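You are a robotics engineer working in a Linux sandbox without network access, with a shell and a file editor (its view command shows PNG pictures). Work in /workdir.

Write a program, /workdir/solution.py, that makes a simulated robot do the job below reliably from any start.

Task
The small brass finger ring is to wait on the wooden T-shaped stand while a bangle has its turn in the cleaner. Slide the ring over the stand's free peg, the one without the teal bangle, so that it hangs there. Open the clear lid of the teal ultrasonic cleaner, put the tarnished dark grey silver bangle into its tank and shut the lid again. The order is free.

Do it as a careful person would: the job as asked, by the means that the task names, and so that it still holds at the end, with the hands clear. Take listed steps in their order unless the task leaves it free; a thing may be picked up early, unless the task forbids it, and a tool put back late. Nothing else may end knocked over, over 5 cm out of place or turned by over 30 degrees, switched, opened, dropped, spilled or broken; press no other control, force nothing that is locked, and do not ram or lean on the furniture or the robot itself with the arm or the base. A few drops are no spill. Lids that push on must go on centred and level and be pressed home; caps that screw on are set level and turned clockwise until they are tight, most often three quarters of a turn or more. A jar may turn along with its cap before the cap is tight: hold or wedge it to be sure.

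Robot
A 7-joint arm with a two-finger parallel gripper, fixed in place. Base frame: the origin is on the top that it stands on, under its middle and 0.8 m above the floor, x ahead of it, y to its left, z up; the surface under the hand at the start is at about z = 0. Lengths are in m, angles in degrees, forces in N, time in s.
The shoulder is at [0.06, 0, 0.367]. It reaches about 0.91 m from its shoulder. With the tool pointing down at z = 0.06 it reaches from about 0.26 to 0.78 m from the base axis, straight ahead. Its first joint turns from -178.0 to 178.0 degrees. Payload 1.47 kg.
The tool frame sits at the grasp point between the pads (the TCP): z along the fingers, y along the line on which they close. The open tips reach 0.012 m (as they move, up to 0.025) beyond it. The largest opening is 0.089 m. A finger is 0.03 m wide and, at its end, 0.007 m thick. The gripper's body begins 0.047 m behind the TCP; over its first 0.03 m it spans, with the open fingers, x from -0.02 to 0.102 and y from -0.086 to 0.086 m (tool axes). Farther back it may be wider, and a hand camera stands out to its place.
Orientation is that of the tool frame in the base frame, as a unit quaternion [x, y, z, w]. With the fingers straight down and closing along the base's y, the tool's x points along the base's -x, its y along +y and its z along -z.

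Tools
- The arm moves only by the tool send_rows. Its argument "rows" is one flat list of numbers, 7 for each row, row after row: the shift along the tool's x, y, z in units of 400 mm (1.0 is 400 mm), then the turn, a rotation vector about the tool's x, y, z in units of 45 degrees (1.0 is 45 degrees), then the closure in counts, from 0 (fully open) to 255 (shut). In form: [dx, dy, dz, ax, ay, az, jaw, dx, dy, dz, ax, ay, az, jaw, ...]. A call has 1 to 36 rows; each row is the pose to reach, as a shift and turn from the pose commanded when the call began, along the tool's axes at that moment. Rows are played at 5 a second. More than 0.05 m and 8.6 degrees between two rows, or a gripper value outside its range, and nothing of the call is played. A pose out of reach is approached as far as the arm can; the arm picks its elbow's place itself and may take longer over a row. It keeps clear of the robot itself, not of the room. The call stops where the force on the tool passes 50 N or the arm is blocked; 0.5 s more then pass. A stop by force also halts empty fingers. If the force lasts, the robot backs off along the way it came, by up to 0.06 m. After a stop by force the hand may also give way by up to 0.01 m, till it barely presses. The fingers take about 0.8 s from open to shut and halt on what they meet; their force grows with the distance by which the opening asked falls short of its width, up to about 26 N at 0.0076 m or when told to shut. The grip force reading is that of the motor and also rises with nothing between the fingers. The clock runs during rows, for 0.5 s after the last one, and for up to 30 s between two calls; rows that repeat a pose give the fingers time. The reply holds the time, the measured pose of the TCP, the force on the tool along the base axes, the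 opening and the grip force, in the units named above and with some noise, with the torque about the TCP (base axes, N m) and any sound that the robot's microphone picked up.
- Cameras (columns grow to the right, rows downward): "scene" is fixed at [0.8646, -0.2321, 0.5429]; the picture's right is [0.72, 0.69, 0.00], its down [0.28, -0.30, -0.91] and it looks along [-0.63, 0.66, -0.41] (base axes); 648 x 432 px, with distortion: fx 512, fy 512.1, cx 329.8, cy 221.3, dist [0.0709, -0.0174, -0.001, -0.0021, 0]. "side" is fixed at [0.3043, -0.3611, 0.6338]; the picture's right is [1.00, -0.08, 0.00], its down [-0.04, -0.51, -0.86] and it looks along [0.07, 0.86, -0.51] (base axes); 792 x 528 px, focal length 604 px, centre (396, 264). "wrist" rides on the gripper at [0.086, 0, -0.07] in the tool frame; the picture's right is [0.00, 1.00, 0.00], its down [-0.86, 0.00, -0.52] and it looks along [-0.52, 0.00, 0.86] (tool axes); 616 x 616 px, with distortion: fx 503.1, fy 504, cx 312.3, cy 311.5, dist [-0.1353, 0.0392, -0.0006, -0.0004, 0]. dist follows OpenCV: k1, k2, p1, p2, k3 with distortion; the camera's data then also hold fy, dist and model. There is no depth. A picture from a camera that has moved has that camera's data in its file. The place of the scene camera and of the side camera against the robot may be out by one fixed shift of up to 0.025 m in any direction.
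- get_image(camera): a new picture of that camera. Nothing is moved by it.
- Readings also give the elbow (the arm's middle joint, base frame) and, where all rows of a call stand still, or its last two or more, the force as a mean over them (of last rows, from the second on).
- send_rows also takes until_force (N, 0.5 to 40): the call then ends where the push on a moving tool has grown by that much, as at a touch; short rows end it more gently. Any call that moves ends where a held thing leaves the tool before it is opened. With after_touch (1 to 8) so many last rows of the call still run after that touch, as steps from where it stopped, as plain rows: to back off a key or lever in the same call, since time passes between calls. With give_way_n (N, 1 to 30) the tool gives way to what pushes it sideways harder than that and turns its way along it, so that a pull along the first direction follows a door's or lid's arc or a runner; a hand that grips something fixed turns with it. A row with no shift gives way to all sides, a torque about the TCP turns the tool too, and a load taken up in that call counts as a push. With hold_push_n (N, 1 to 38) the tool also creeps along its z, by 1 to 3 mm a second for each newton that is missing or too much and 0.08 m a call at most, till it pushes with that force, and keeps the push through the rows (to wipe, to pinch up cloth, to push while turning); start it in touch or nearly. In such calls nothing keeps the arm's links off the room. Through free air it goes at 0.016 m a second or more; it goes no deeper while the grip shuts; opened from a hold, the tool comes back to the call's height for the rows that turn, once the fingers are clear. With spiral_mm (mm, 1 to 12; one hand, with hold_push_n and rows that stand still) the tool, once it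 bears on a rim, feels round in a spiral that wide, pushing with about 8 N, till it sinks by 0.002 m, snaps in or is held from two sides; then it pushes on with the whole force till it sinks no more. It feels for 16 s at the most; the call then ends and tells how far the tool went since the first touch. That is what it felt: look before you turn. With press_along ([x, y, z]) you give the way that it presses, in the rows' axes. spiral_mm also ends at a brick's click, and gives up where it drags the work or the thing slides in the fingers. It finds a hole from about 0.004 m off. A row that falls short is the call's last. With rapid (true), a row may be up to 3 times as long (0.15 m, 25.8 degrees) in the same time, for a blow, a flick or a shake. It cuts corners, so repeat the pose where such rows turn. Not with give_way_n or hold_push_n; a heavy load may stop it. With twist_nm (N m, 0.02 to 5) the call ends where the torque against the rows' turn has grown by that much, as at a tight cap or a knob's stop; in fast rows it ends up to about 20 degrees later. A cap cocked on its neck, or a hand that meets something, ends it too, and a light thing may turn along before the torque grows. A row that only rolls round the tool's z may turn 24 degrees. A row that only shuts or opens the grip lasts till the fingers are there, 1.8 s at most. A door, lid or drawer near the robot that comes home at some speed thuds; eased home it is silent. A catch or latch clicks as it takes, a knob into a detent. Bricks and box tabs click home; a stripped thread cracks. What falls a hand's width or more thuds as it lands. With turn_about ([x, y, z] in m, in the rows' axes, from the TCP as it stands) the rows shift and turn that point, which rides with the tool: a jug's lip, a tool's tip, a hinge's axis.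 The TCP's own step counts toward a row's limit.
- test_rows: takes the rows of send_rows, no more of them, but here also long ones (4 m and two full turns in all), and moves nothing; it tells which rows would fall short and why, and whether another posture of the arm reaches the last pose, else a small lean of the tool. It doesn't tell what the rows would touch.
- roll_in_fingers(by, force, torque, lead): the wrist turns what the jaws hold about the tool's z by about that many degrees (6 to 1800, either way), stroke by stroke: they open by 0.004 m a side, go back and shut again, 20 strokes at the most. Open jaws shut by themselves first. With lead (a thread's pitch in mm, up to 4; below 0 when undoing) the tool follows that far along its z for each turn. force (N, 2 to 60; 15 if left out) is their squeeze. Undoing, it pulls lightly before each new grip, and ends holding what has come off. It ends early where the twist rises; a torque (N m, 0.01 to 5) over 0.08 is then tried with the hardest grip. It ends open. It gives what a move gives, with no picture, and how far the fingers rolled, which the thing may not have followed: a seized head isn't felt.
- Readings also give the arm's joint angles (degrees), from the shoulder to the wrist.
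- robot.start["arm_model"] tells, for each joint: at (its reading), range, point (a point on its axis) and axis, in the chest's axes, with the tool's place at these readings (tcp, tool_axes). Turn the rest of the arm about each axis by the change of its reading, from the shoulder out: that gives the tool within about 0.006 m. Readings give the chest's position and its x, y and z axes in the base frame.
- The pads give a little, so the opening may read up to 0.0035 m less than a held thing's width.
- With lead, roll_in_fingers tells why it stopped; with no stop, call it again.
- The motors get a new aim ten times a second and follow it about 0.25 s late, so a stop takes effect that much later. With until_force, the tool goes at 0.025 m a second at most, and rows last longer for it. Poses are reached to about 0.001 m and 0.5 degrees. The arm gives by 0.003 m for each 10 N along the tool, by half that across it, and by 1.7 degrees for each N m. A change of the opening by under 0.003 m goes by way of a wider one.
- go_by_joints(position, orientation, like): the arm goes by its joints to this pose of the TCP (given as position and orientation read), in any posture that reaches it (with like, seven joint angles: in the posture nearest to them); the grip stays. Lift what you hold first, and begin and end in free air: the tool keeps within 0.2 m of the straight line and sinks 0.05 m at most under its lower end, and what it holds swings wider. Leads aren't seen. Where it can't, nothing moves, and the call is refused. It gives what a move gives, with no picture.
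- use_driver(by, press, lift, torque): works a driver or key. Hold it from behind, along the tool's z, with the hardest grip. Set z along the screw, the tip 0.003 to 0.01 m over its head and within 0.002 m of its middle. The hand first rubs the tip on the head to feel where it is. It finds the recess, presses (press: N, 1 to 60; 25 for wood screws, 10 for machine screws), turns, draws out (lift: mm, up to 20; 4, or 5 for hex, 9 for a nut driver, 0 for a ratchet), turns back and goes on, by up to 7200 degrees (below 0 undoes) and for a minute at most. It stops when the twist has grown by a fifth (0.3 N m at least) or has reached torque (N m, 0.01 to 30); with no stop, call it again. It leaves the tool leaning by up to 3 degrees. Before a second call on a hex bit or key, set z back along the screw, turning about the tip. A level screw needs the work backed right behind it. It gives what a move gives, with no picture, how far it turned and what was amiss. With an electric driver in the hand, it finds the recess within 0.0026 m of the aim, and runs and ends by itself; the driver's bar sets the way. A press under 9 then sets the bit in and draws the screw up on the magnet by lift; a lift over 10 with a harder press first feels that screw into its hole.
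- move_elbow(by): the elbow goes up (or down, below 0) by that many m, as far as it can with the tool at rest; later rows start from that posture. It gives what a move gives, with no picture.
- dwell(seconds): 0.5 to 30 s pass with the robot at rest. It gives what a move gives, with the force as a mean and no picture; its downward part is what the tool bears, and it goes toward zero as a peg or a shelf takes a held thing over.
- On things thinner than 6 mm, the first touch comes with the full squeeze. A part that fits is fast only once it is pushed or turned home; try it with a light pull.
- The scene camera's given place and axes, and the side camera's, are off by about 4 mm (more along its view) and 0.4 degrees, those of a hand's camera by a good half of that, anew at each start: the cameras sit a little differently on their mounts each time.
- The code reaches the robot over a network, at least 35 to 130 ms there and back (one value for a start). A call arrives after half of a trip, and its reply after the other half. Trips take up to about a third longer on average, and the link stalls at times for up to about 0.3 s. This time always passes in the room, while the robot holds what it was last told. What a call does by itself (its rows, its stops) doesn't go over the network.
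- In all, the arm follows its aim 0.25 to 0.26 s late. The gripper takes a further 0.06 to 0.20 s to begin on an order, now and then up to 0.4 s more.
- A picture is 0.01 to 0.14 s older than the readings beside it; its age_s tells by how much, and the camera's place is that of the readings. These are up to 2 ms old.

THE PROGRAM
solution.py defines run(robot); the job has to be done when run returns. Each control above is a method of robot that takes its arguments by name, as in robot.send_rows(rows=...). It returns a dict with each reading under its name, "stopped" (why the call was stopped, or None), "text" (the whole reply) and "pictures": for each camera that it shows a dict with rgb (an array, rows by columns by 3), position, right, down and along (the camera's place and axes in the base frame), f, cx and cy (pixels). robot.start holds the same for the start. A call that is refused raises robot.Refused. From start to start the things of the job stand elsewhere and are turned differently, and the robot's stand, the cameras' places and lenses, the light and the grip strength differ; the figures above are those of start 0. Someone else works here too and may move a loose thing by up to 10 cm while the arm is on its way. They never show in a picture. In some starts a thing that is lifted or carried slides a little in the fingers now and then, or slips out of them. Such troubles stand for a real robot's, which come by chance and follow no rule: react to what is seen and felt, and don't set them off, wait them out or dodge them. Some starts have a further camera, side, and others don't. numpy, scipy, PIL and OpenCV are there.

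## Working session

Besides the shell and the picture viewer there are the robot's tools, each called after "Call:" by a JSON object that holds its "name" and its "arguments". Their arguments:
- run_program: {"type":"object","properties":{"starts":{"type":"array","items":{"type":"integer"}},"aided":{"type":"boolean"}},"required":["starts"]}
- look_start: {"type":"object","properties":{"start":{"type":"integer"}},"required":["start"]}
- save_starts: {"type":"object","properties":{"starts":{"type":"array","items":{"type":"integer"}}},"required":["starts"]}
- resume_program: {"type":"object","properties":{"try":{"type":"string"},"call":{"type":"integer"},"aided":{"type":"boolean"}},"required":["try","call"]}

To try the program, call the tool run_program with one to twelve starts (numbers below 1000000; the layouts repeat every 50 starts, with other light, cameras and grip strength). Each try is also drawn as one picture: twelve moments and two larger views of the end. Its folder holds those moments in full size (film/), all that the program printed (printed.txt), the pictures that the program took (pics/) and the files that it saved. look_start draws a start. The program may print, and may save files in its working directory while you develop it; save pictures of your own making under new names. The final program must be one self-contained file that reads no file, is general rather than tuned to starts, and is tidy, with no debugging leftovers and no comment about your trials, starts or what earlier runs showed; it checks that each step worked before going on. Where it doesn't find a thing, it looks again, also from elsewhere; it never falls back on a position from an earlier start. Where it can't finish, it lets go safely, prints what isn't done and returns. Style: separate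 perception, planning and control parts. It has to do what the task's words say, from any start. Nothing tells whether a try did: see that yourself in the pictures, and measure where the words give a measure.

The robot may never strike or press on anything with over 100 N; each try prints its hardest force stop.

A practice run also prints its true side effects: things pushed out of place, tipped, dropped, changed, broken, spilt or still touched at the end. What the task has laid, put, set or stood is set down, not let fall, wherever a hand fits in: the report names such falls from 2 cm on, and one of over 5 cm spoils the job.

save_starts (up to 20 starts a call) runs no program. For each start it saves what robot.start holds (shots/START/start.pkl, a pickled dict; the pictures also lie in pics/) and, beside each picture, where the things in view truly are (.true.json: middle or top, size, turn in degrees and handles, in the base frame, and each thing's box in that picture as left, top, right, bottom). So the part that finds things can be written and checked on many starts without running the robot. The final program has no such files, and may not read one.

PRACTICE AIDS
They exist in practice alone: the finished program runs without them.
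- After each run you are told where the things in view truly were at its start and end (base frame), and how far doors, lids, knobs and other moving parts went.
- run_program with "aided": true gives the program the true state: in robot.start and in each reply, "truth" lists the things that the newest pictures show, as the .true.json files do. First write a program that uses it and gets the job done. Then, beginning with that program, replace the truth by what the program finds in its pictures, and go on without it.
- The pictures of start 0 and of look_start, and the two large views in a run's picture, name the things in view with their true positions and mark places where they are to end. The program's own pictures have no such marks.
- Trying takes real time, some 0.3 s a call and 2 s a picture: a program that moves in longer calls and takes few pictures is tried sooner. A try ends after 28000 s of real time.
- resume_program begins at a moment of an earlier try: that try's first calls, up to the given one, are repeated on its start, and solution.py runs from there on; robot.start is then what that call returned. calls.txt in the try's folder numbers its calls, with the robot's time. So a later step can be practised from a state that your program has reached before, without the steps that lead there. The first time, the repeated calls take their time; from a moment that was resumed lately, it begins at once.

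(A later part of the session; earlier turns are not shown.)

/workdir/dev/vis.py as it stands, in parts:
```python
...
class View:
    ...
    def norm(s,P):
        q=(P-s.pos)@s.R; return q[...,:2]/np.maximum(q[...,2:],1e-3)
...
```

View /workdir/v/b.jpg

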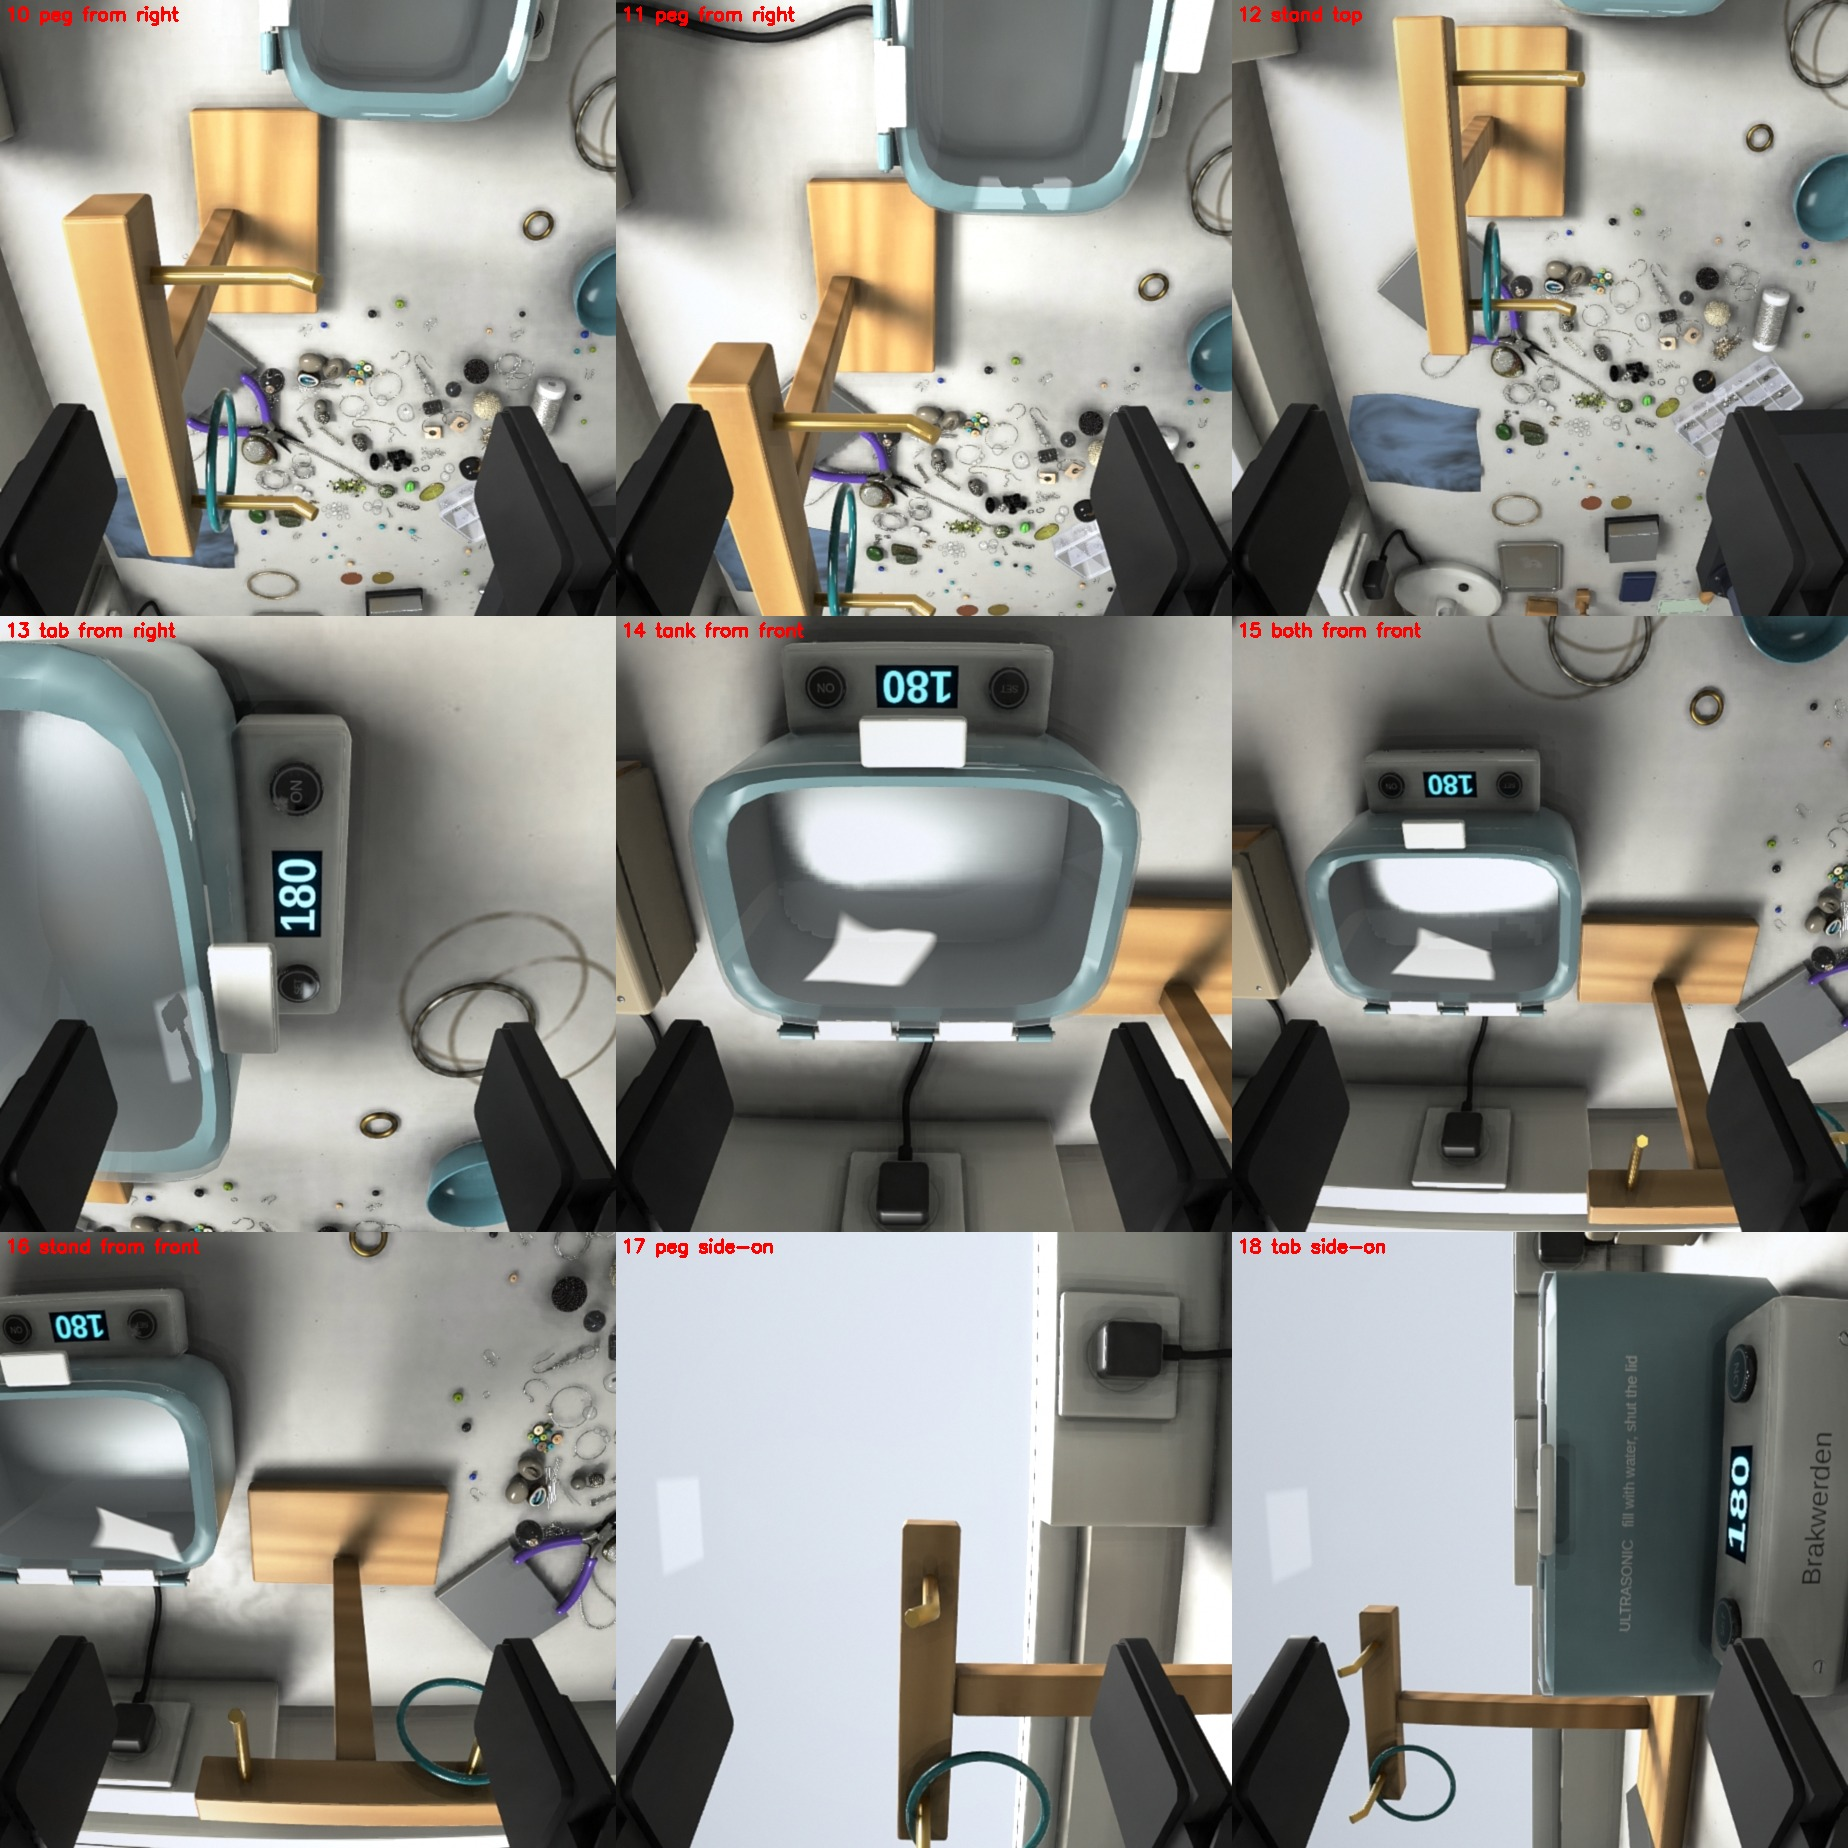

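View /workdir/v/c.jpg

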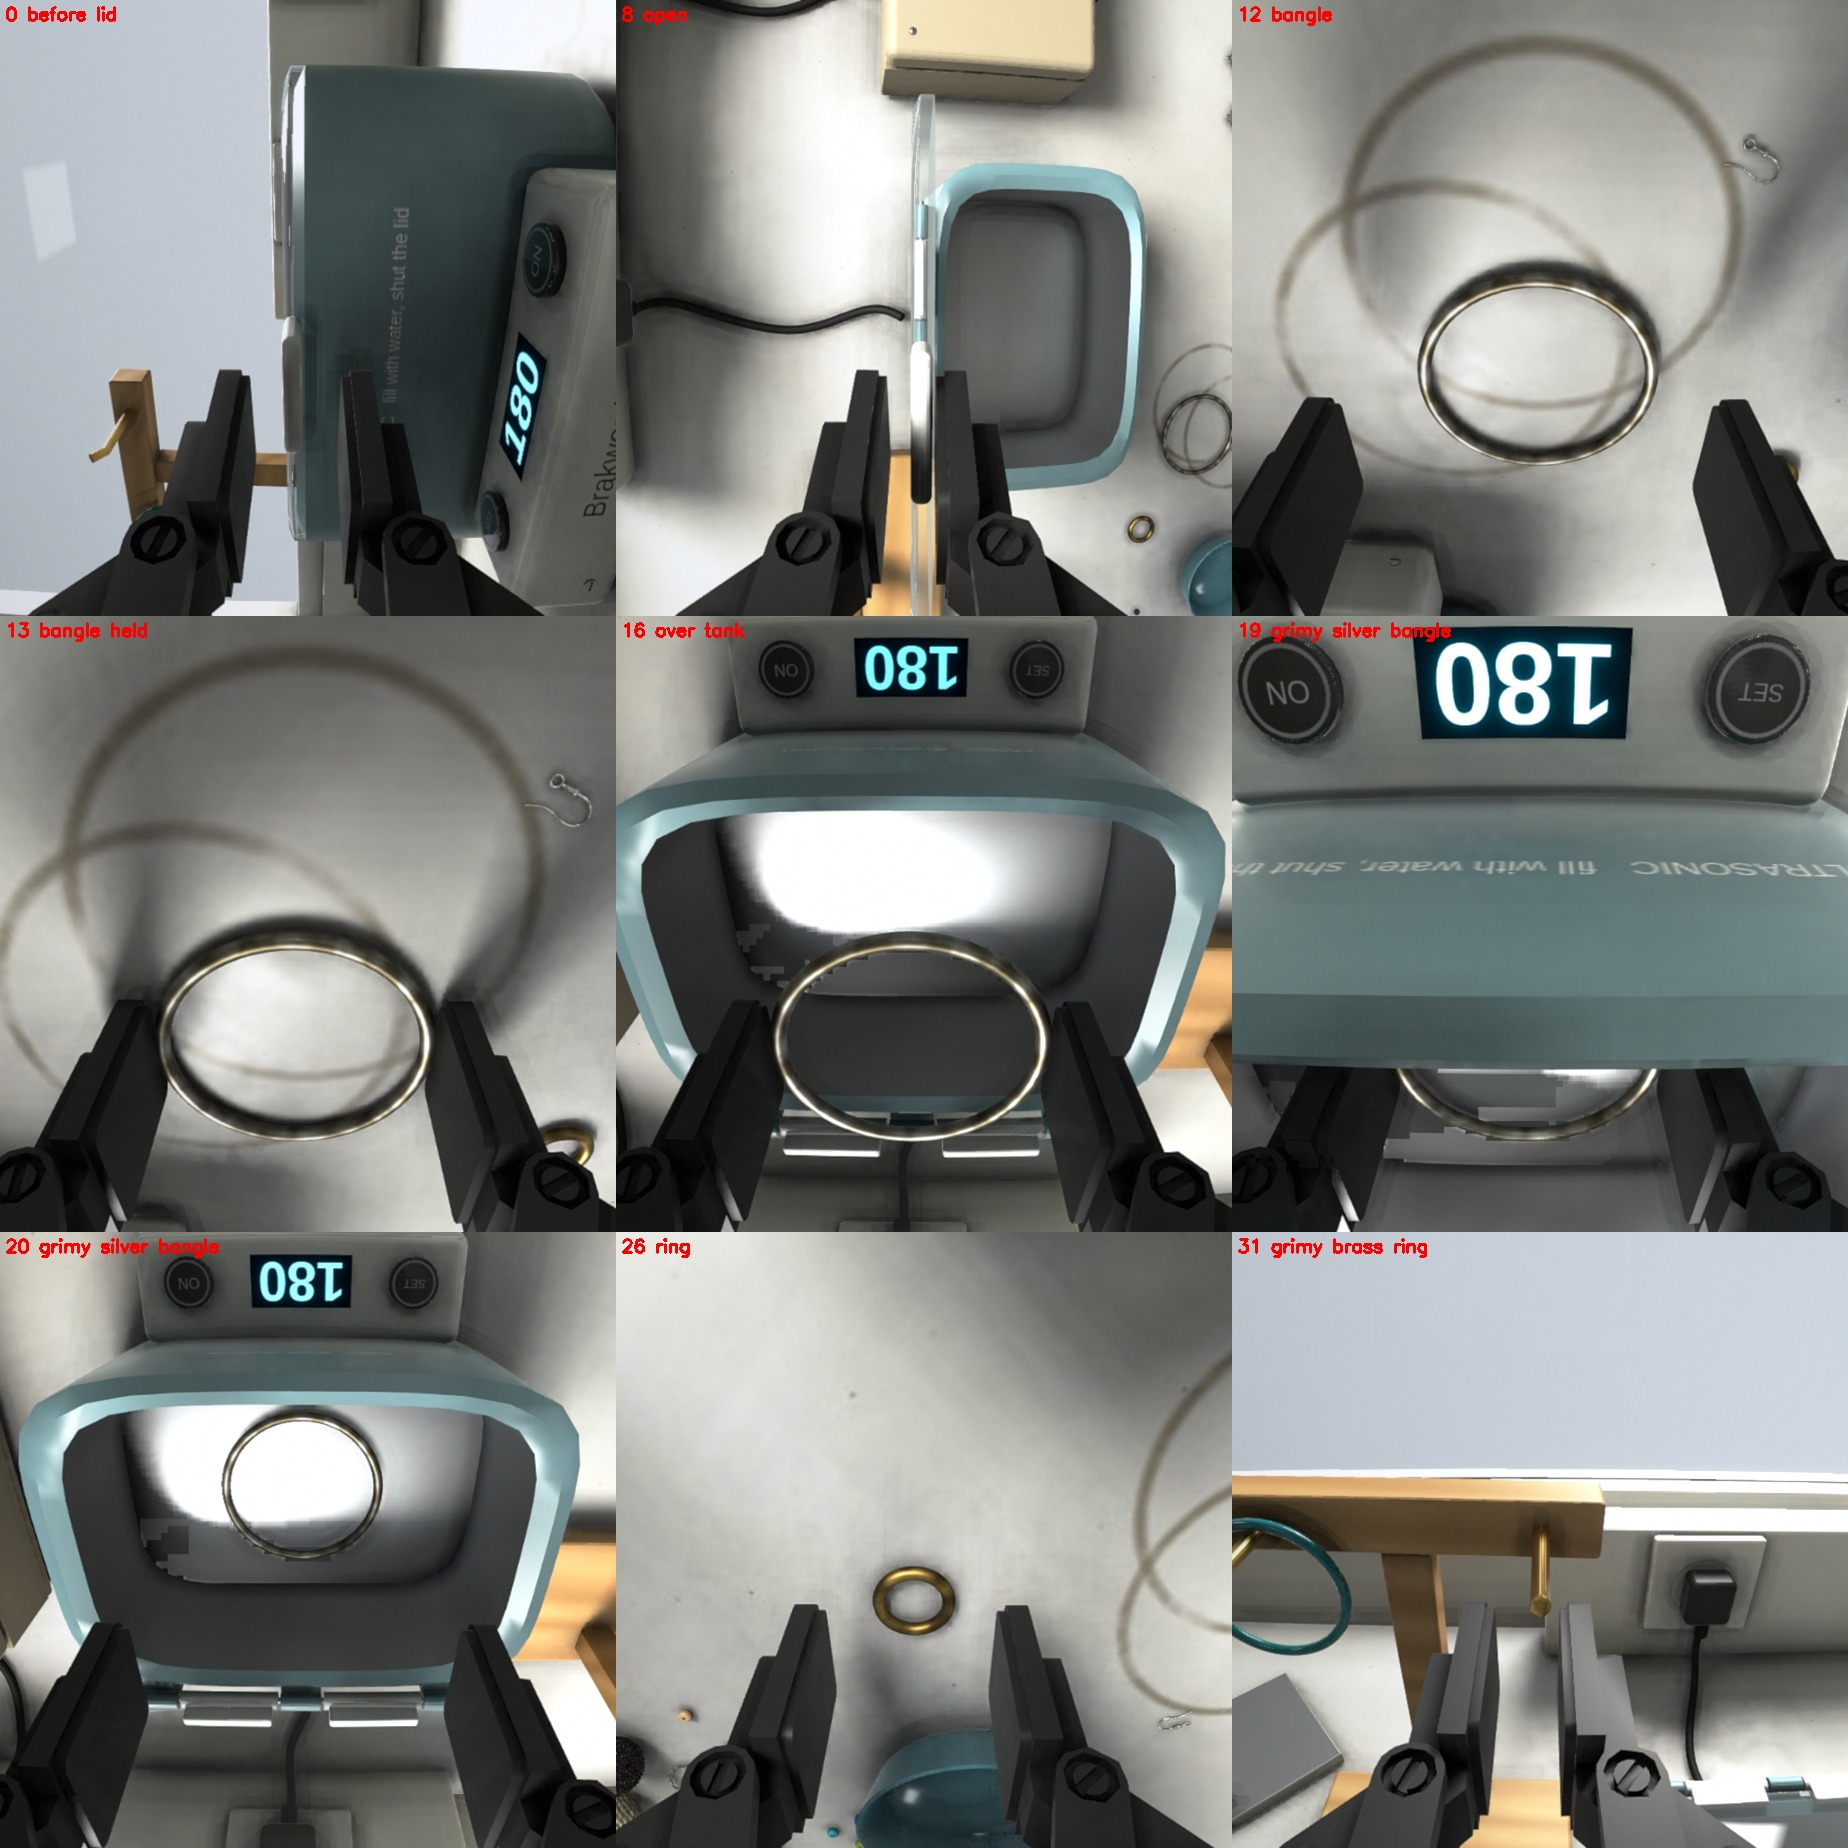

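View /workdir/v/a.jpg

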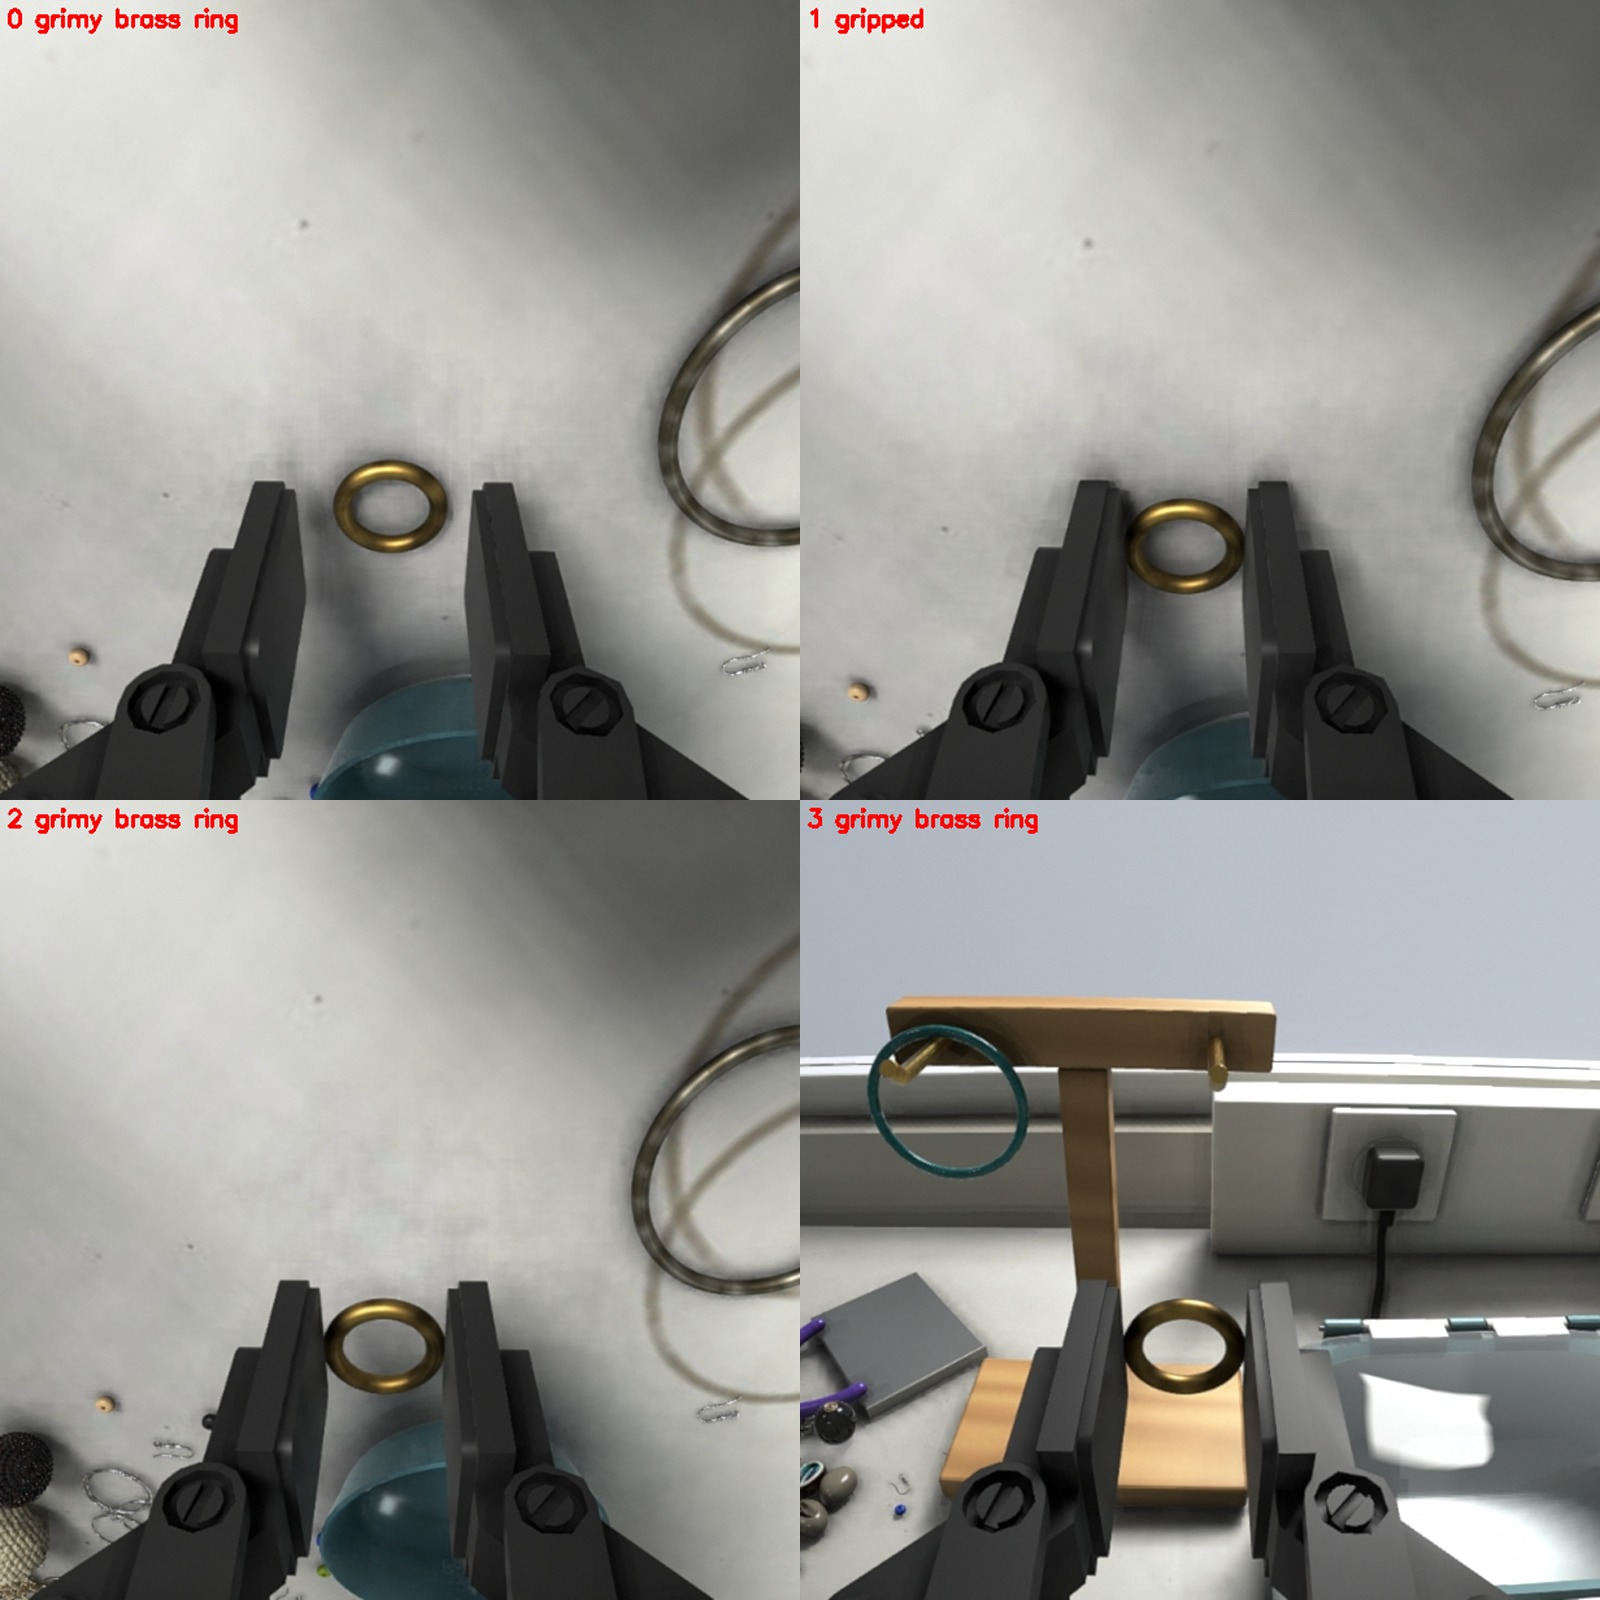

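```bash
cd /workdir; ls runs/006_start0 runs/006_start0/film; head -c 900 runs/006_start0/calls.txt; python - <<'E'
import pickle,numpy as np,json,glob
for i in range(35):
    s=pickle.load(open(f'shots/{i}/start.pkl','rb'))
    T={}
    for f in glob.glob(f'shots/{i}/pics/*.true.json'):
        for t in json.load(open(f))['things']: T[t['name']]=t
    c=np.array(T["cleaner's tank"]['top'][:2]); y=np.radians(T["cleaner's tank"]['yaw']); R=np.array([[np.cos(y),-np.sin(y)],[np.sin(y),np.cos(y)]])
    f=lambda n:np.round((np.array(T[n]['centre'][:2])-c)@R,3) if n in T else None
    r=lambda n:round(np.hypot(T[n]['centre'][0]-0.06,T[n]['centre'][1]),3)
    print(i,c,np.round(s['position'],2),'ring',f('grimy brass ring'),r('grimy brass ring'),'bangle',f('grimy silver bangle'),r('grimy silver bangle'),'dish',f('findings dish'),len(s['pictures']))
E
```

```text
runs/006_start0:
calls.txt
film
film.png
log.pkl
pics
printed.txt
solution.py

runs/006_start0/film:
00_0s.png
01_13s.png
02_26s.png
03_45s.png
04_57s.png
05_70s.png
06_82s.png
07_96s.png
08_108s.png
09_128s.png
10_145s.png
11_160s.png
1 3.3 s go_by_joints
2 6.7 s send_rows
3 6.7 s get_image
4 8.8 s send_rows
5 10.1 s send_rows
6 10.2 s get_image
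7 12.8 s send_rows
8 12.8 s get_image
9 15.4 s send_rows
10 19.4 s send_rows
11 19.4 s get_image
12 23.4 s send_rows
13 26.0 s send_rows
14 26.0 s get_image
15 29.1 s send_rows
16 30.4 s send_rows
17 31.8 s send_rows
18 31.9 s get_image
19 33.9 s send_rows
20 35.3 s send_rows
21 35.3 s get_image
22 37.9 s send_rows
23 38.0 s get_image
24 40.6 s send_rows
25 44.5 s send_rows
26 44.6 s get_image
27 48.6 s send_rows
28 51.1 s send_rows
29 51.2 s get_image
30 54.0 s send_rows
31 55.2 s send_rows
32 56.6 s send_rows
33 56.6 s get_image
34 58.9 s send_rows
35 60.2 s send_rows
36 60.3 s get_image
37 62.9 s send_rows
38 62.9 s get_image
39 65.5 s send_rows
40 69.5 s send_rows
41 69.5 s get_image
42 73.6 s send_rows
43 76.2 s send_rows
44 76.2 s get_image
45 79.3 s send_rows
46 80.5 s 0 [0.56 0.36] [0.38 0.14 0.45] ring [-0.176 -0.128] 0.398 bangle [-0.099 -0.173] 0.442 dish [-0.22 -0.2 ] 3
1 [0.56 0.36] [0.1  0.34 0.41] ring [-0.015 -0.241] 0.499 bangle [ 0.101 -0.269] 0.608 dish None 3
2 [0.51 0.36] [0.32 0.2  0.47] ring [-0.24  -0.304] 0.217 bangle [-0.026 -0.31 ] 0.427 dish None 3
3 [0.51 0.36] [0.2  0.39 0.37] ring [ 0.065 -0.311] 0.517 bangle [-0.008 -0.383] 0.443 dish None 3
4 [0.56 0.36] [0.14 0.38 0.45] ring [-0.243 -0.273] 0.271 bangle [-0.133 -0.381] 0.368 dish None 3
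5 [0.51 0.36] [0.35 0.17 0.38] ring [ 0.07  -0.276] 0.527 bangle [-0.079 -0.303] 0.375 dish [-0.22 -0.2 ] 3
6 [0.61 0.36] [0.33 0.34 0.47] ring [ 0.075 -0.279] 0.63 bangle [ 0.203 -0.121] 0.79 dish None 3
7 [0.56 0.36] [ 0.39 -0.05  0.38] ring [ 0.042 -0.247] 0.554 bangle [-0.161 -0.075] 0.443 dish [-0.22 -0.2 ] 3
8 [0.51 0.36] [0.1  0.4  0.41] ring [-0.071 -0.193] 0.414 bangle [ 0.079 -0.264] 0.538 dish None 3
9 [0.61 0.36] [ 0.39 -0.07  0.39] ring [ 0.116 -0.127] 0.706 bangle [ 0.072 -0.23 ] 0.635 dish [-0.22 -0.2 ] 3Traceback (most recent call last):
  File "<stdin>", line 7, in <module>
KeyError: "cleaner's tank"
```

```bash
cd /workdir; cat > dev/truth.py <<'E'
import pickle,numpy as np,json,glob
def truth(i):
    T={}
    for f in glob.glob(f'/workdir/shots/{i%50}/pics/*.true.json'):
        for t in json.load(open(f))['things']: T[t['name']]=t
    L=T["cleaner's lid"]; x=-np.array(L['axis'][:2]); R=np.array([x,[-x[1],x[0]]]).T
    c=np.array(L['pivot'][:2])-R[:,1]*0.064
    return dict(c=c,R=R,yaw=np.degrees(np.arctan2(x[1],x[0])),ring=np.array(T['grimy brass ring']['centre']),bangle=np.array(T['grimy silver bangle']['centre']),stand=c+R@[-0.17,0.08],all=T)
E
python - <<'E'
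import sys; sys.path.insert(0,'/workdir/dev')
from truth import *
for i in range(10,35):
    t=truth(i); s=pickle.load(open(f'/workdir/shots/{i}/start.pkl','rb'))
    f=lambda n:np.round((t[n][:2]-t['c'])@t['R'],3); r=lambda n:round(np.hypot(t[n][0]-0.06,t[n][1]),3)
    print(i,t['c'].round(2),np.round(s['position'],2),'ring',f('ring'),r('ring'),'bangle',f('bangle'),r('bangle'))
E
```

```text
10 [0.56 0.36] [ 0.38 -0.01  0.36] ring [ 0.12  -0.122] 0.664 bangle [-0.095 -0.26 ] 0.417
11 [0.61 0.36] [0.14 0.43 0.46] ring [-0.006 -0.129] 0.591 bangle [-0.158 -0.1  ] 0.47
12 [0.61 0.36] [ 0.39 -0.01  0.39] ring [ 0.122 -0.235] 0.684 bangle [-0.079 -0.261] 0.481
13 [0.51 0.36] [0.41 0.28 0.44] ring [ 0.068 -0.258] 0.528 bangle [-0.012 -0.215] 0.461
14 [0.61 0.36] [0.18 0.34 0.38] ring [-0.073 -0.34 ] 0.477 bangle [-0.007 -0.392] 0.544
15 [0.56 0.36] [0.38 0.11 0.44] ring [ 0.051 -0.307] 0.554 bangle [-0.091 -0.222] 0.432
16 [0.56 0.36] [0.19 0.42 0.42] ring [-0.239 -0.299] 0.268 bangle [ 0.089 -0.305] 0.592
17 [0.56 0.36] [0.42 0.03 0.39] ring [-0.282 -0.318] 0.222 bangle [-0.174 -0.302] 0.331
18 [0.56 0.36] [0.39 0.02 0.41] ring [-0.108 -0.19 ] 0.427 bangle [-0.057 -0.314] 0.445
19 [0.61 0.36] [0.21 0.4  0.43] ring [-0.018 -0.332] 0.533 bangle [ 0.069 -0.199] 0.64
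20 [0.51 0.36] [0.39 0.02 0.37] ring [-0.237 -0.287] 0.225 bangle [-0.067 -0.297] 0.388
21 [ 0.49 -0.01] [0.36 0.29 0.44] ring [-0.283 -0.317] 0.58 bangle [-0.102 -0.391] 0.405
22 [0.56 0.36] [ 0.36 -0.03  0.46] ring [ 0.07  -0.162] 0.603 bangle [ 0.016 -0.299] 0.52
23 [0.61 0.36] [0.24 0.39 0.45] ring [-0.062 -0.245] 0.501 bangle [ 0.144 -0.278] 0.699
24 [0.51 0.36] [0.39 0.25 0.44] ring [-0.075 -0.302] 0.379 bangle [-0.066 -0.403] 0.386
25 [0.61 0.36] [0.4  0.09 0.37] ring [ 0.046 -0.14 ] 0.635 bangle [ 0.008 -0.355] 0.558
26 [0.61 0.36] [0.39 0.26 0.44] ring [ 0.034 -0.186] 0.609 bangle [ 0.075 -0.248] 0.635
27 [0.56 0.36] [0.42 0.16 0.45] ring [-0.052 -0.317] 0.45 bangle [-0.07  -0.233] 0.448
28 [0.61 0.36] [0.33 0.15 0.41] ring [ 0.046 -0.28 ] 0.601 bangle [-0.169 -0.369] 0.381
29 [0.56 0.36] [0.39 0.   0.4 ] ring [-0.152 -0.286] 0.356 bangle [-0.021 -0.281] 0.485
30 [0.56 0.36] [ 0.39 -0.03  0.45] ring [-0.298 -0.253] 0.229 bangle [-0.004 -0.374] 0.496
31 [0.56 0.36] [0.31 0.43 0.45] ring [ 0.003 -0.263] 0.512 bangle [-0.171 -0.339] 0.33
32 [0.61 0.36] [ 0.43 -0.08  0.4 ] ring [ 0.003 -0.148] 0.592 bangle [-0.14  -0.351] 0.41
33 [0.56 0.36] [0.17 0.33 0.43] ring [ 0.123 -0.25 ] 0.633 bangle [ 0.001 -0.316] 0.503
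34 [0.56 0.36] [0.32 0.43 0.45] ring [-0.133 -0.32 ] 0.369 bangle [-0.018 -0.389] 0.483
```

```bash
mkdir -p /workdir/src; cd /workdir/src; cat > 0_geometry.py <<'E'
"""Put a bangle into an ultrasonic cleaner and hang a ring on a T-shaped stand.

Lengths are in m and poses are 4x4 matrices. The cleaner and the stand each have a frame
with its origin on the table under their middle, x to their right and y to their back.
"""
import cv2
import numpy as np
from scipy.spatial.transform import Rotation


class Trouble(Exception):
    """A step did not work out."""


# ------------------------------------------------------------------------------ geometry

def unit(v):
    v = np.asarray(v, float)
    return v / (np.linalg.norm(v, axis=-1, keepdims=True) + 1e-12)


def rigid(position=(0, 0, 0), rotation=np.eye(3)):
    pose = np.eye(4)
    pose[:3, :3], pose[:3, 3] = rotation, position
    return pose


def shift(x=0.0, y=0.0, z=0.0):
    return rigid((x, y, z))


def turn(axis, degrees):
    return rigid(rotation=Rotation.from_euler(axis, degrees, degrees=True).as_matrix())


def twist(vector):
    """Pose from a shift and a rotation vector."""
    return rigid(vector[:3], cv2.Rodrigues(np.array(vector[3:], float))[0])


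def untwist(pose):
    return np.r_[pose[:3, 3], Rotation.from_matrix(pose[:3, :3]).as_rotvec()]


def inverse(pose):
    return rigid(-pose[:3, 3] @ pose[:3, :3], pose[:3, :3].T)


def apply(pose, points):
    return np.asarray(points) @ pose[:3, :3].T + pose[:3, 3]


def separation(a, b):
    """Distance and angle in degrees between two poses."""
    step = untwist(inverse(a) @ b)
    return np.linalg.norm(step[:3]), np.degrees(np.linalg.norm(step[3:]))


def heading(vector):
    return np.degrees(np.arctan2(vector[1], vector[0]))


def wrap(degrees):
    return (degrees + 180) % 360 - 180


def circle(count):
    angles = (np.arange(count) + 0.5) * 2 * np.pi / count
    return np.c_[np.cos(angles), np.sin(angles), np.zeros(count)]


def lattice(box, step):
    """Points that fill a box (x0, x1, y0, y1, z0, z1), corners included."""
    ticks = [np.linspace(a, b, int(np.ceil((b - a) / step)) + 1) for a, b in np.reshape(box, (3, 2))]
    return np.stack(np.meshgrid(*ticks), -1).reshape(-1, 3)


def corners(box):
    return lattice(box, 100)


def box_distance(points, box):
    """Signed distance of points from a box."""
    low, high = np.reshape(box, (3, 2)).T
    outside = np.maximum(low - points, points - high)
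    return np.linalg.norm(np.maximum(outside, 0), axis=-1) + np.minimum(outside.max(-1), 0)


DOWN = turn('x', 180)
E
cat > ../dev/kin.py <<'E'
class Kinematics:
    """The arm's joint chain. Postures are seven joint angles in degrees."""

    EASY = np.array([0, 20, 0, 100, 0, 70, 0.])
    STIFFNESS = np.array([0, 0.2, 2, 0.2, 0.2, 0.2, 0.05])
    MARGIN = 30

    def __init__(self, start):
        model = start['arm_model']
        chest = rigid(start['chest position'], np.transpose(start['chest axes']))
        self.known = np.array(model['at'])
        self.low, self.high = np.transpose(model['range'])
        self.points = apply(chest, model['point'])
        self.axes = unit(np.array(model['axis']) @ chest[:3, :3].T)
        self.tool = chest @ rigid(model['tcp'], np.transpose(model['tool_axes']))
        self.shoulder = self.points[0]

    def chain(self, posture):
        """The joints' points and axes and the tool's pose."""
        moved, points, axes = np.eye(4), [], []
        for point, axis, angle in zip(self.points, self.axes, np.radians(posture - self.known)):
            points.append(apply(moved, point))
            axes.append(moved[:3, :3] @ axis)
            rotation = cv2.Rodrigues(axis * angle)[0]
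            moved = moved @ rigid(point - rotation @ point, rotation)
        return np.array(points), np.array(axes), moved @ self.tool

    def _crowding(self, posture):
        return posture - np.clip(posture, self.low + self.MARGIN, self.high - self.MARGIN)

    def strain(self, posture):
        """How awkward a posture is: far from the easy one or near the joints' limits."""
        return (self.STIFFNESS @ (posture - self.EASY) ** 2 + 20 * np.sum(self._crowding(posture) ** 2)) / 1e4

    def refine(self, pose, posture):
        """The least strained posture near the given one that reaches the pose, or None."""
        for _ in range(40):
            points, axes, tool = self.chain(posture)
            error = np.r_[pose[:3, 3] - tool[:3, 3], 0.3 * cv2.Rodrigues(pose[:3, :3] @ tool[:3, :3].T)[0].ravel()]
            jacobian = np.c_[np.cross(axes, tool[:3, 3] - points), 0.3 * axes].T * np.radians(1)
            crowding = self._crowding(posture)
            pull = self.STIFFNESS * (posture - self.EASY) + 20 * crowding
            give = self.STIFFNESS + 20 * (crowding != 0) + 0.5
            weight = 1e9
            step = np.linalg.solve(weight * jacobian.T @ jacobian + np.diag(give), weight * jacobian.T @ error - pull)
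            posture = np.clip(posture + step / max(1, abs(step).max() / 20), self.low + 3, self.high - 3)
            if abs(step).max() < 0.5:
                break
        return posture if np.linalg.norm(error) < 0.003 else None

    def solve(self, pose):
        """The least strained posture that reaches the pose, or None."""
        bearing = heading(pose[:3, 3] - self.shoulder)
        found = []
        for forearm in (0, -70, 70):
            seed = self.EASY + [bearing, 0, 0, 0, forearm, 0, 0]
            roll = inverse(self.chain(seed)[2]) @ pose
            seed[6] = np.clip(heading([roll[0, 0] + roll[1, 1], roll[1, 0] - roll[0, 1]]), -160, 160)
            found.append(self.refine(pose, seed))
        return min((posture for posture in found if posture is not None), key=self.strain, default=None)
E
cd ..; cat > dev/t_kin.py <<'E'
import pickle,time
exec(open('src/0_geometry.py').read()); exec(open('dev/kin.py').read())
np.set_printoptions(precision=0,suppress=True,linewidth=150)
K=Kinematics(pickle.load(open('shots/0/start.pkl','rb')))
def show(n,P):
    t=time.time(); q=K.solve(P); print(n,q,None if q is None else (round(K.strain(q),2),np.round(separation(K.chain(q)[2],P),4).tolist()),round(time.time()-t,3))
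for x in (0.25,0.28,0.5,0.75,0.77,0.78,0.79): show(x,shift(x,0,0.025)@DOWN)
for y in (90,150,170,180): show(y,shift(0.5,0,0.025)@turn('z',y)@DOWN)
for l in (0,10,15,20,25): show(l,shift(0.813,0.239,0)@turn('z',17.6)@turn('y',-l)@DOWN@shift(z=-0.02))
for pitch in (0,20,30):
  for S in (shift(0.34,0.44),shift(0.44,0.44),shift(0.658,0.05)@turn('z',-135)):
    show(pitch,S@shift(0.055,-0.04,0.213)@turn('z',90)@turn('y',-90+pitch)@DOWN@shift(z=-0.023))
for C in (shift(0.51,0.36),shift(0.61,0.36),shift(0.495,-0.014)@turn('z',-135)):
  for side in (1,-1):
    for th,be in ((0,10),(30,12),(60,18),(98,25),(98,0)):
        show((side,th,be),C@shift(0,0.064,0.095)@turn('x',-th)@shift(y=-0.125)@turn('z',-be)@turn('x',-90)@turn('z',90-90*side)@shift(z=-0.025))
  show('tank',C@shift(z=0.056)@turn('z',-90)@DOWN)
E
python dev/t_kin.py
```

```text
0.25 [  20.   23.   -3.  158.  134.    2. -117.] (np.float64(0.69), [0.0, 0.0053]) 0.102
0.28 [ 19.  24.  -1. 156. 116.   0. -98.] (np.float64(0.54), [0.0, 0.0031]) 0.065
0.5 [  0.  33.  -0. 133.  -0.  14.   0.] (np.float64(0.09), [0.0, 0.0009]) 0.102
0.75 [ 0. 70.  0. 56. -0. 53. -0.] (np.float64(0.09), [0.0, 0.0009]) 0.056
0.77 [ 0. 79.  0. 41. -0. 61. -0.] (np.float64(0.14), [0.0, 0.0028]) 0.046
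0.78 None None 0.274
0.79 None None 0.204
90 [ -4.  33.   3. 133.  -6.  15. -85.] (np.float64(0.12), [0.0, 0.0007]) 0.057
150 [  -5.   33.    4.  132.   -9.   15. -143.] (np.float64(0.19), [0.0, 0.0009]) 0.059
170 [ -21.   35.   16.  131.  -32.   18. -146.] (np.float64(0.26), [0.0, 0.0033]) 0.039
180 [ 30.  37. -25. 130.  44.  21. 148.] (np.float64(0.36), [0.0, 0.0057]) 0.036
0 None None 0.214
10 None None 0.156
15 None None 0.173
20 [18. 84.  0. 38. -0. 38.  0.] (np.float64(0.18), [0.0, 0.0019]) 0.029
25 [18. 79. -0. 52. -0. 25.  0.] (np.float64(0.16), [0.0, 0.0002]) 0.029
0 [  62.   35.  -39.  139.  123.  103. -159.] (np.float64(1.19), [0.0, 0.0099]) 0.08
0 [  29.   38.  -12.  120.  111.   89. -156.] (np.float64(0.66), [0.0, 0.0097]) 0.047
0 [ 58.  67. -25. 107.  96. -68. -10.] (np.float64(0.75), [0.0, 0.0031]) 0.046
20 [  33.   14.   -4.  139.  108.   60. -152.] (np.float64(0.5), [0.0, 0.0093]) 0.044
20 [  22.   26.    2.  121.   98.   60. -145.] (np.float64(0.31), [0.0, 0.0015]) 0.023
20 [ 28.  19.  -0. 131. -95.  64. 149.] (np.float64(0.34), [0.0, 0.0049]) 0.037
30 [  34.    9.    0.  138.  101.   47. -143.] (np.float64(0.35), [0.0, 0.0018]) 0.043
30 [  26.   22.    1.  121.   90.   50. -135.] (np.float64(0.27), [0.0, 0.0012]) 0.104
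30 [ 24.  15.  -1. 131. -89.  53. 139.] (np.float64(0.28), [0.0, 0.0017]) 0.102
(1, 0, 10) [ -1.  54.   5. 118. 102.  84. -83.] (np.float64(0.28), [0.0, 0.0017]) 0.129
(1, 30, 12) [ 18.  22.   1. 130. 105.  49. -67.] (np.float64(0.27), [0.0, 0.0016]) 0.095
(1, 60, 18) [ 40.  14.   1. 128.  63.  10. -14.] (np.float64(0.17), [0.0, 0.0024]) 0.053
(1, 98, 25) [ 54.  29.  -2.  97. -32.  49.  70.] (np.float64(0.06), [0.0, 0.0003]) 0.063
(1, 98, 0) [47. 42. -1. 70. -5. 74. 48.] (np.float64(0.04), [0.0, 0.0007]) 0.082
(-1, 0, 10) [ -1.  54.   6. 118. 102.  83.  97.] (np.float64(0.29), [0.0, 0.0011]) 0.261
(-1, 30, 12) [ 18.  23.   1. 130. 105.  49. 113.] (np.float64(0.31), [0.0, 0.0013]) 0.118
(-1, 60, 18) [ -11.   20.   48.  134.    1.    0. -145.] (np.float64(0.68), [0.0, 0.0102]) 0.126
(-1, 98, 25) [  53.   29.   -0.   97.  -33.   49. -109.] (np.float64(0.09), [0.0, 0.0003]) 0.172
(-1, 98, 0) [  46.   42.    1.   70.   -6.   74. -131.] (np.float64(0.12), [0.0, 0.0008]) 0.038
tank [ 41.  44.  -3. 101.   3.  35. 127.] (np.float64(0.12), [0.0, 0.0008]) 0.034
(1, 0, 10) [ -1.  62.   7.  97.  99.  80. -70.] (np.float64(0.27), [0.0, 0.0007]) 0.182
(1, 30, 12) [ 14.  35.   2. 110.  95.  49. -56.] (np.float64(0.21), [0.0, 0.0008]) 0.148
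(1, 60, 18) [ 30.  26.   2. 111.  48.  17.  -6.] (np.float64(0.11), [0.0, 0.0012]) 0.151
(1, 98, 25) [ 47.  42.  -3.  77. -27.  52.  59.] (np.float64(0.06), [0.0, 0.0005]) 0.069
(1, 98, 0) None None 0.539
(-1, 0, 10) [ -1.  62.   7.  97.  99.  80. 110.] (np.float64(0.3), [0.0, 0.0014]) 0.228
(-1, 30, 12) [ 13.  35.   2. 110.  95.  49. 124.] (np.float64(0.27), [0.0, 0.0011]) 0.062
(-1, 60, 18) [  -6.   33.   39.  114.   -6.   10. -147.] (np.float64(0.49), [0.0, 0.0082]) 0.019
(-1, 98, 25) [  46.   42.   -1.   77.  -29.   52. -120.] (np.float64(0.12), [0.0, 0.0009]) 0.048
(-1, 98, 0) None None 0.135
tank [ 34.  58.  -2.  74.   2.  48. 122.] (np.float64(0.13), [0.0, 0.0008]) 0.088
(1, 0, 10) [ 51.  51.  -4. 128. -76.  87. -92.] (np.float64(0.2), [0.0, 0.0008]) 0.159
(1, 30, 12) [  33.   14.   -1.  144.  -77.   64. -122.] (np.float64(0.23), [0.0, 0.0008]) 0.128
(1, 60, 18) None None 0.227
(1, 98, 25) [ -0.  30.  -2.  89. -12.  84. 135.] (np.float64(0.1), [0.0, 0.0005]) 0.041
(1, 98, 0) [-10.  16.  -0. 110.   5.  61. 122.] (np.float64(0.08), [0.0, 0.0003]) 0.02
(-1, 0, 10) [ 52.  51.  -5. 128. -76.  87.  88.] (np.float64(0.2), [0.0, 0.001]) 0.032
(-1, 30, 12) [ 34.  14.  -1. 144. -77.  63.  58.] (np.float64(0.17), [0.0, 0.001]) 0.052
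(-1, 60, 18) [ 14.   4.  -0. 134. -45.  53.   6.] (np.float64(0.07), [0.0, 0.0012]) 0.024
(-1, 98, 25) [ -1.  30.  -0.  89. -13.  84. -44.] (np.float64(0.02), [0.0, 0.0004]) 0.033
(-1, 98, 0) [-11.  16.   0. 110.   5.  61. -58.] (np.float64(0.02), [0.0, 0.0003]) 0.044
tank [  -5.   27.    3.  135.   -4.   18. -134.] (np.float64(0.17), [0.0, 0.0008]) 0.069
```

```bash
cd /workdir; cat > dev/hook.py <<'E'


# ---- development wrapper: logs every call and reply
import pickle as _pickle, traceback as _tb
class _Proxy:
    def __init__(s, robot):
        s._r = robot; s.start = robot.start; s.Refused = robot.Refused; s.calls = []
    def __getattr__(s, name):
        def call(**kw):
            try: out = getattr(s._r, name)(**kw)
            except s._r.Refused as e:
                s.calls.append((name, kw, ('refused', str(e)))); print('   [refused]', name, str(e)[:200]); raise
            keep = dict(out)
            keep['pictures'] = {c: dict(p, rgb=cv2.imencode('.png', p['rgb'])[1]) for c, p in out.get('pictures', {}).items()}
            s.calls.append((name, kw, keep))
            if out.get('stopped') and 'as much as was asked' not in out['stopped']: print('   [stop]', len(s.calls), name, out['stopped'][:150])
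            return out
        return call
_run = run
def run(robot):
    p = _Proxy(robot)
    try: _run(p)
    except Exception: _tb.print_exc(); print(_tb.format_exc())
    _pickle.dump(dict(start=robot.start, calls=p.calls), open('log.pkl', 'wb'))
E
python - <<'E'
s=open('dev/kin.py').read()
s=s.replace("EASY = np.array([0, 20, 0, 100, 0, 70, 0.])","EASY = np.array([0, 20, 0, 110, 0, 50, 0.])").replace("STIFFNESS = np.array([0, 0.2, 2, 0.2, 0.2, 0.2, 0.05])","STIFFNESS = np.array([0, 0.2, 2, 0.2, 0.3, 0.05, 0.05])").replace("MARGIN = 30","MARGIN = np.array([30, 20, 30, 10, 30, 20, 30])")
open('dev/kin.py','w').write(s)
E
python dev/t_kin.py | head -12
cat > dev/s1.py <<'E'
def run(robot):
    K=Kinematics(robot.start)
    b0=heading(np.array(robot.start['position'])-K.shoulder)
    for b in (45,15,-15):
        cam=shift(*K.shoulder[:2])@turn('z',b)@shift(0.42,0,0.52)@turn('y',-41)@DOWN
        P=cam@shift(-0.086,0,0.07)
        q=K.solve(P)
        o=robot.go_by_joints(position=P[:3,3].tolist(),orientation=Rotation.from_matrix(P[:3,:3]).as_quat().tolist(),like=q.tolist())
        if b==45: print(q.round(),o['joint angles'],o['time'])
        robot.get_image(camera='wrist')
E
cat src/0_geometry.py dev/kin.py dev/s1.py dev/hook.py > solution.py
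```

```text
0.25 [ -0.  21.   0. 178.   0. -20.  -0.] (np.float64(0.21), [0.0015, 0.1371]) 0.024
0.28 [  0.  21.  -0. 173.   0. -14.  -0.] (np.float64(0.11), [0.0, 0.0015]) 0.02
0.5 [  0.  33.  -0. 133.  -0.  14.   0.] (np.float64(0.02), [0.0, 0.0004]) 0.019
0.75 [ 0. 70.  0. 56. -0. 53. -0.] (np.float64(0.11), [0.0, 0.0014]) 0.016
0.77 [ 0. 79.  0. 41. -0. 61. -0.] (np.float64(0.17), [0.0, 0.0034]) 0.017
0.78 None None 0.091
0.79 None None 0.118
90 [ -2.  33.   2. 133.  -4.  14. -87.] (np.float64(0.06), [0.0, 0.0005]) 0.025
150 [  -5.   33.    4.  132.   -8.   15. -144.] (np.float64(0.13), [0.0, 0.0008]) 0.022
170 [ -20.   35.   16.  131.  -32.   18. -147.] (np.float64(0.21), [0.0, 0.0038]) 0.017
180 [ 29.  37. -24. 130.  44.  21. 148.] (np.float64(0.32), [0.0, 0.0064]) 0.017
0 None None 0.097
```

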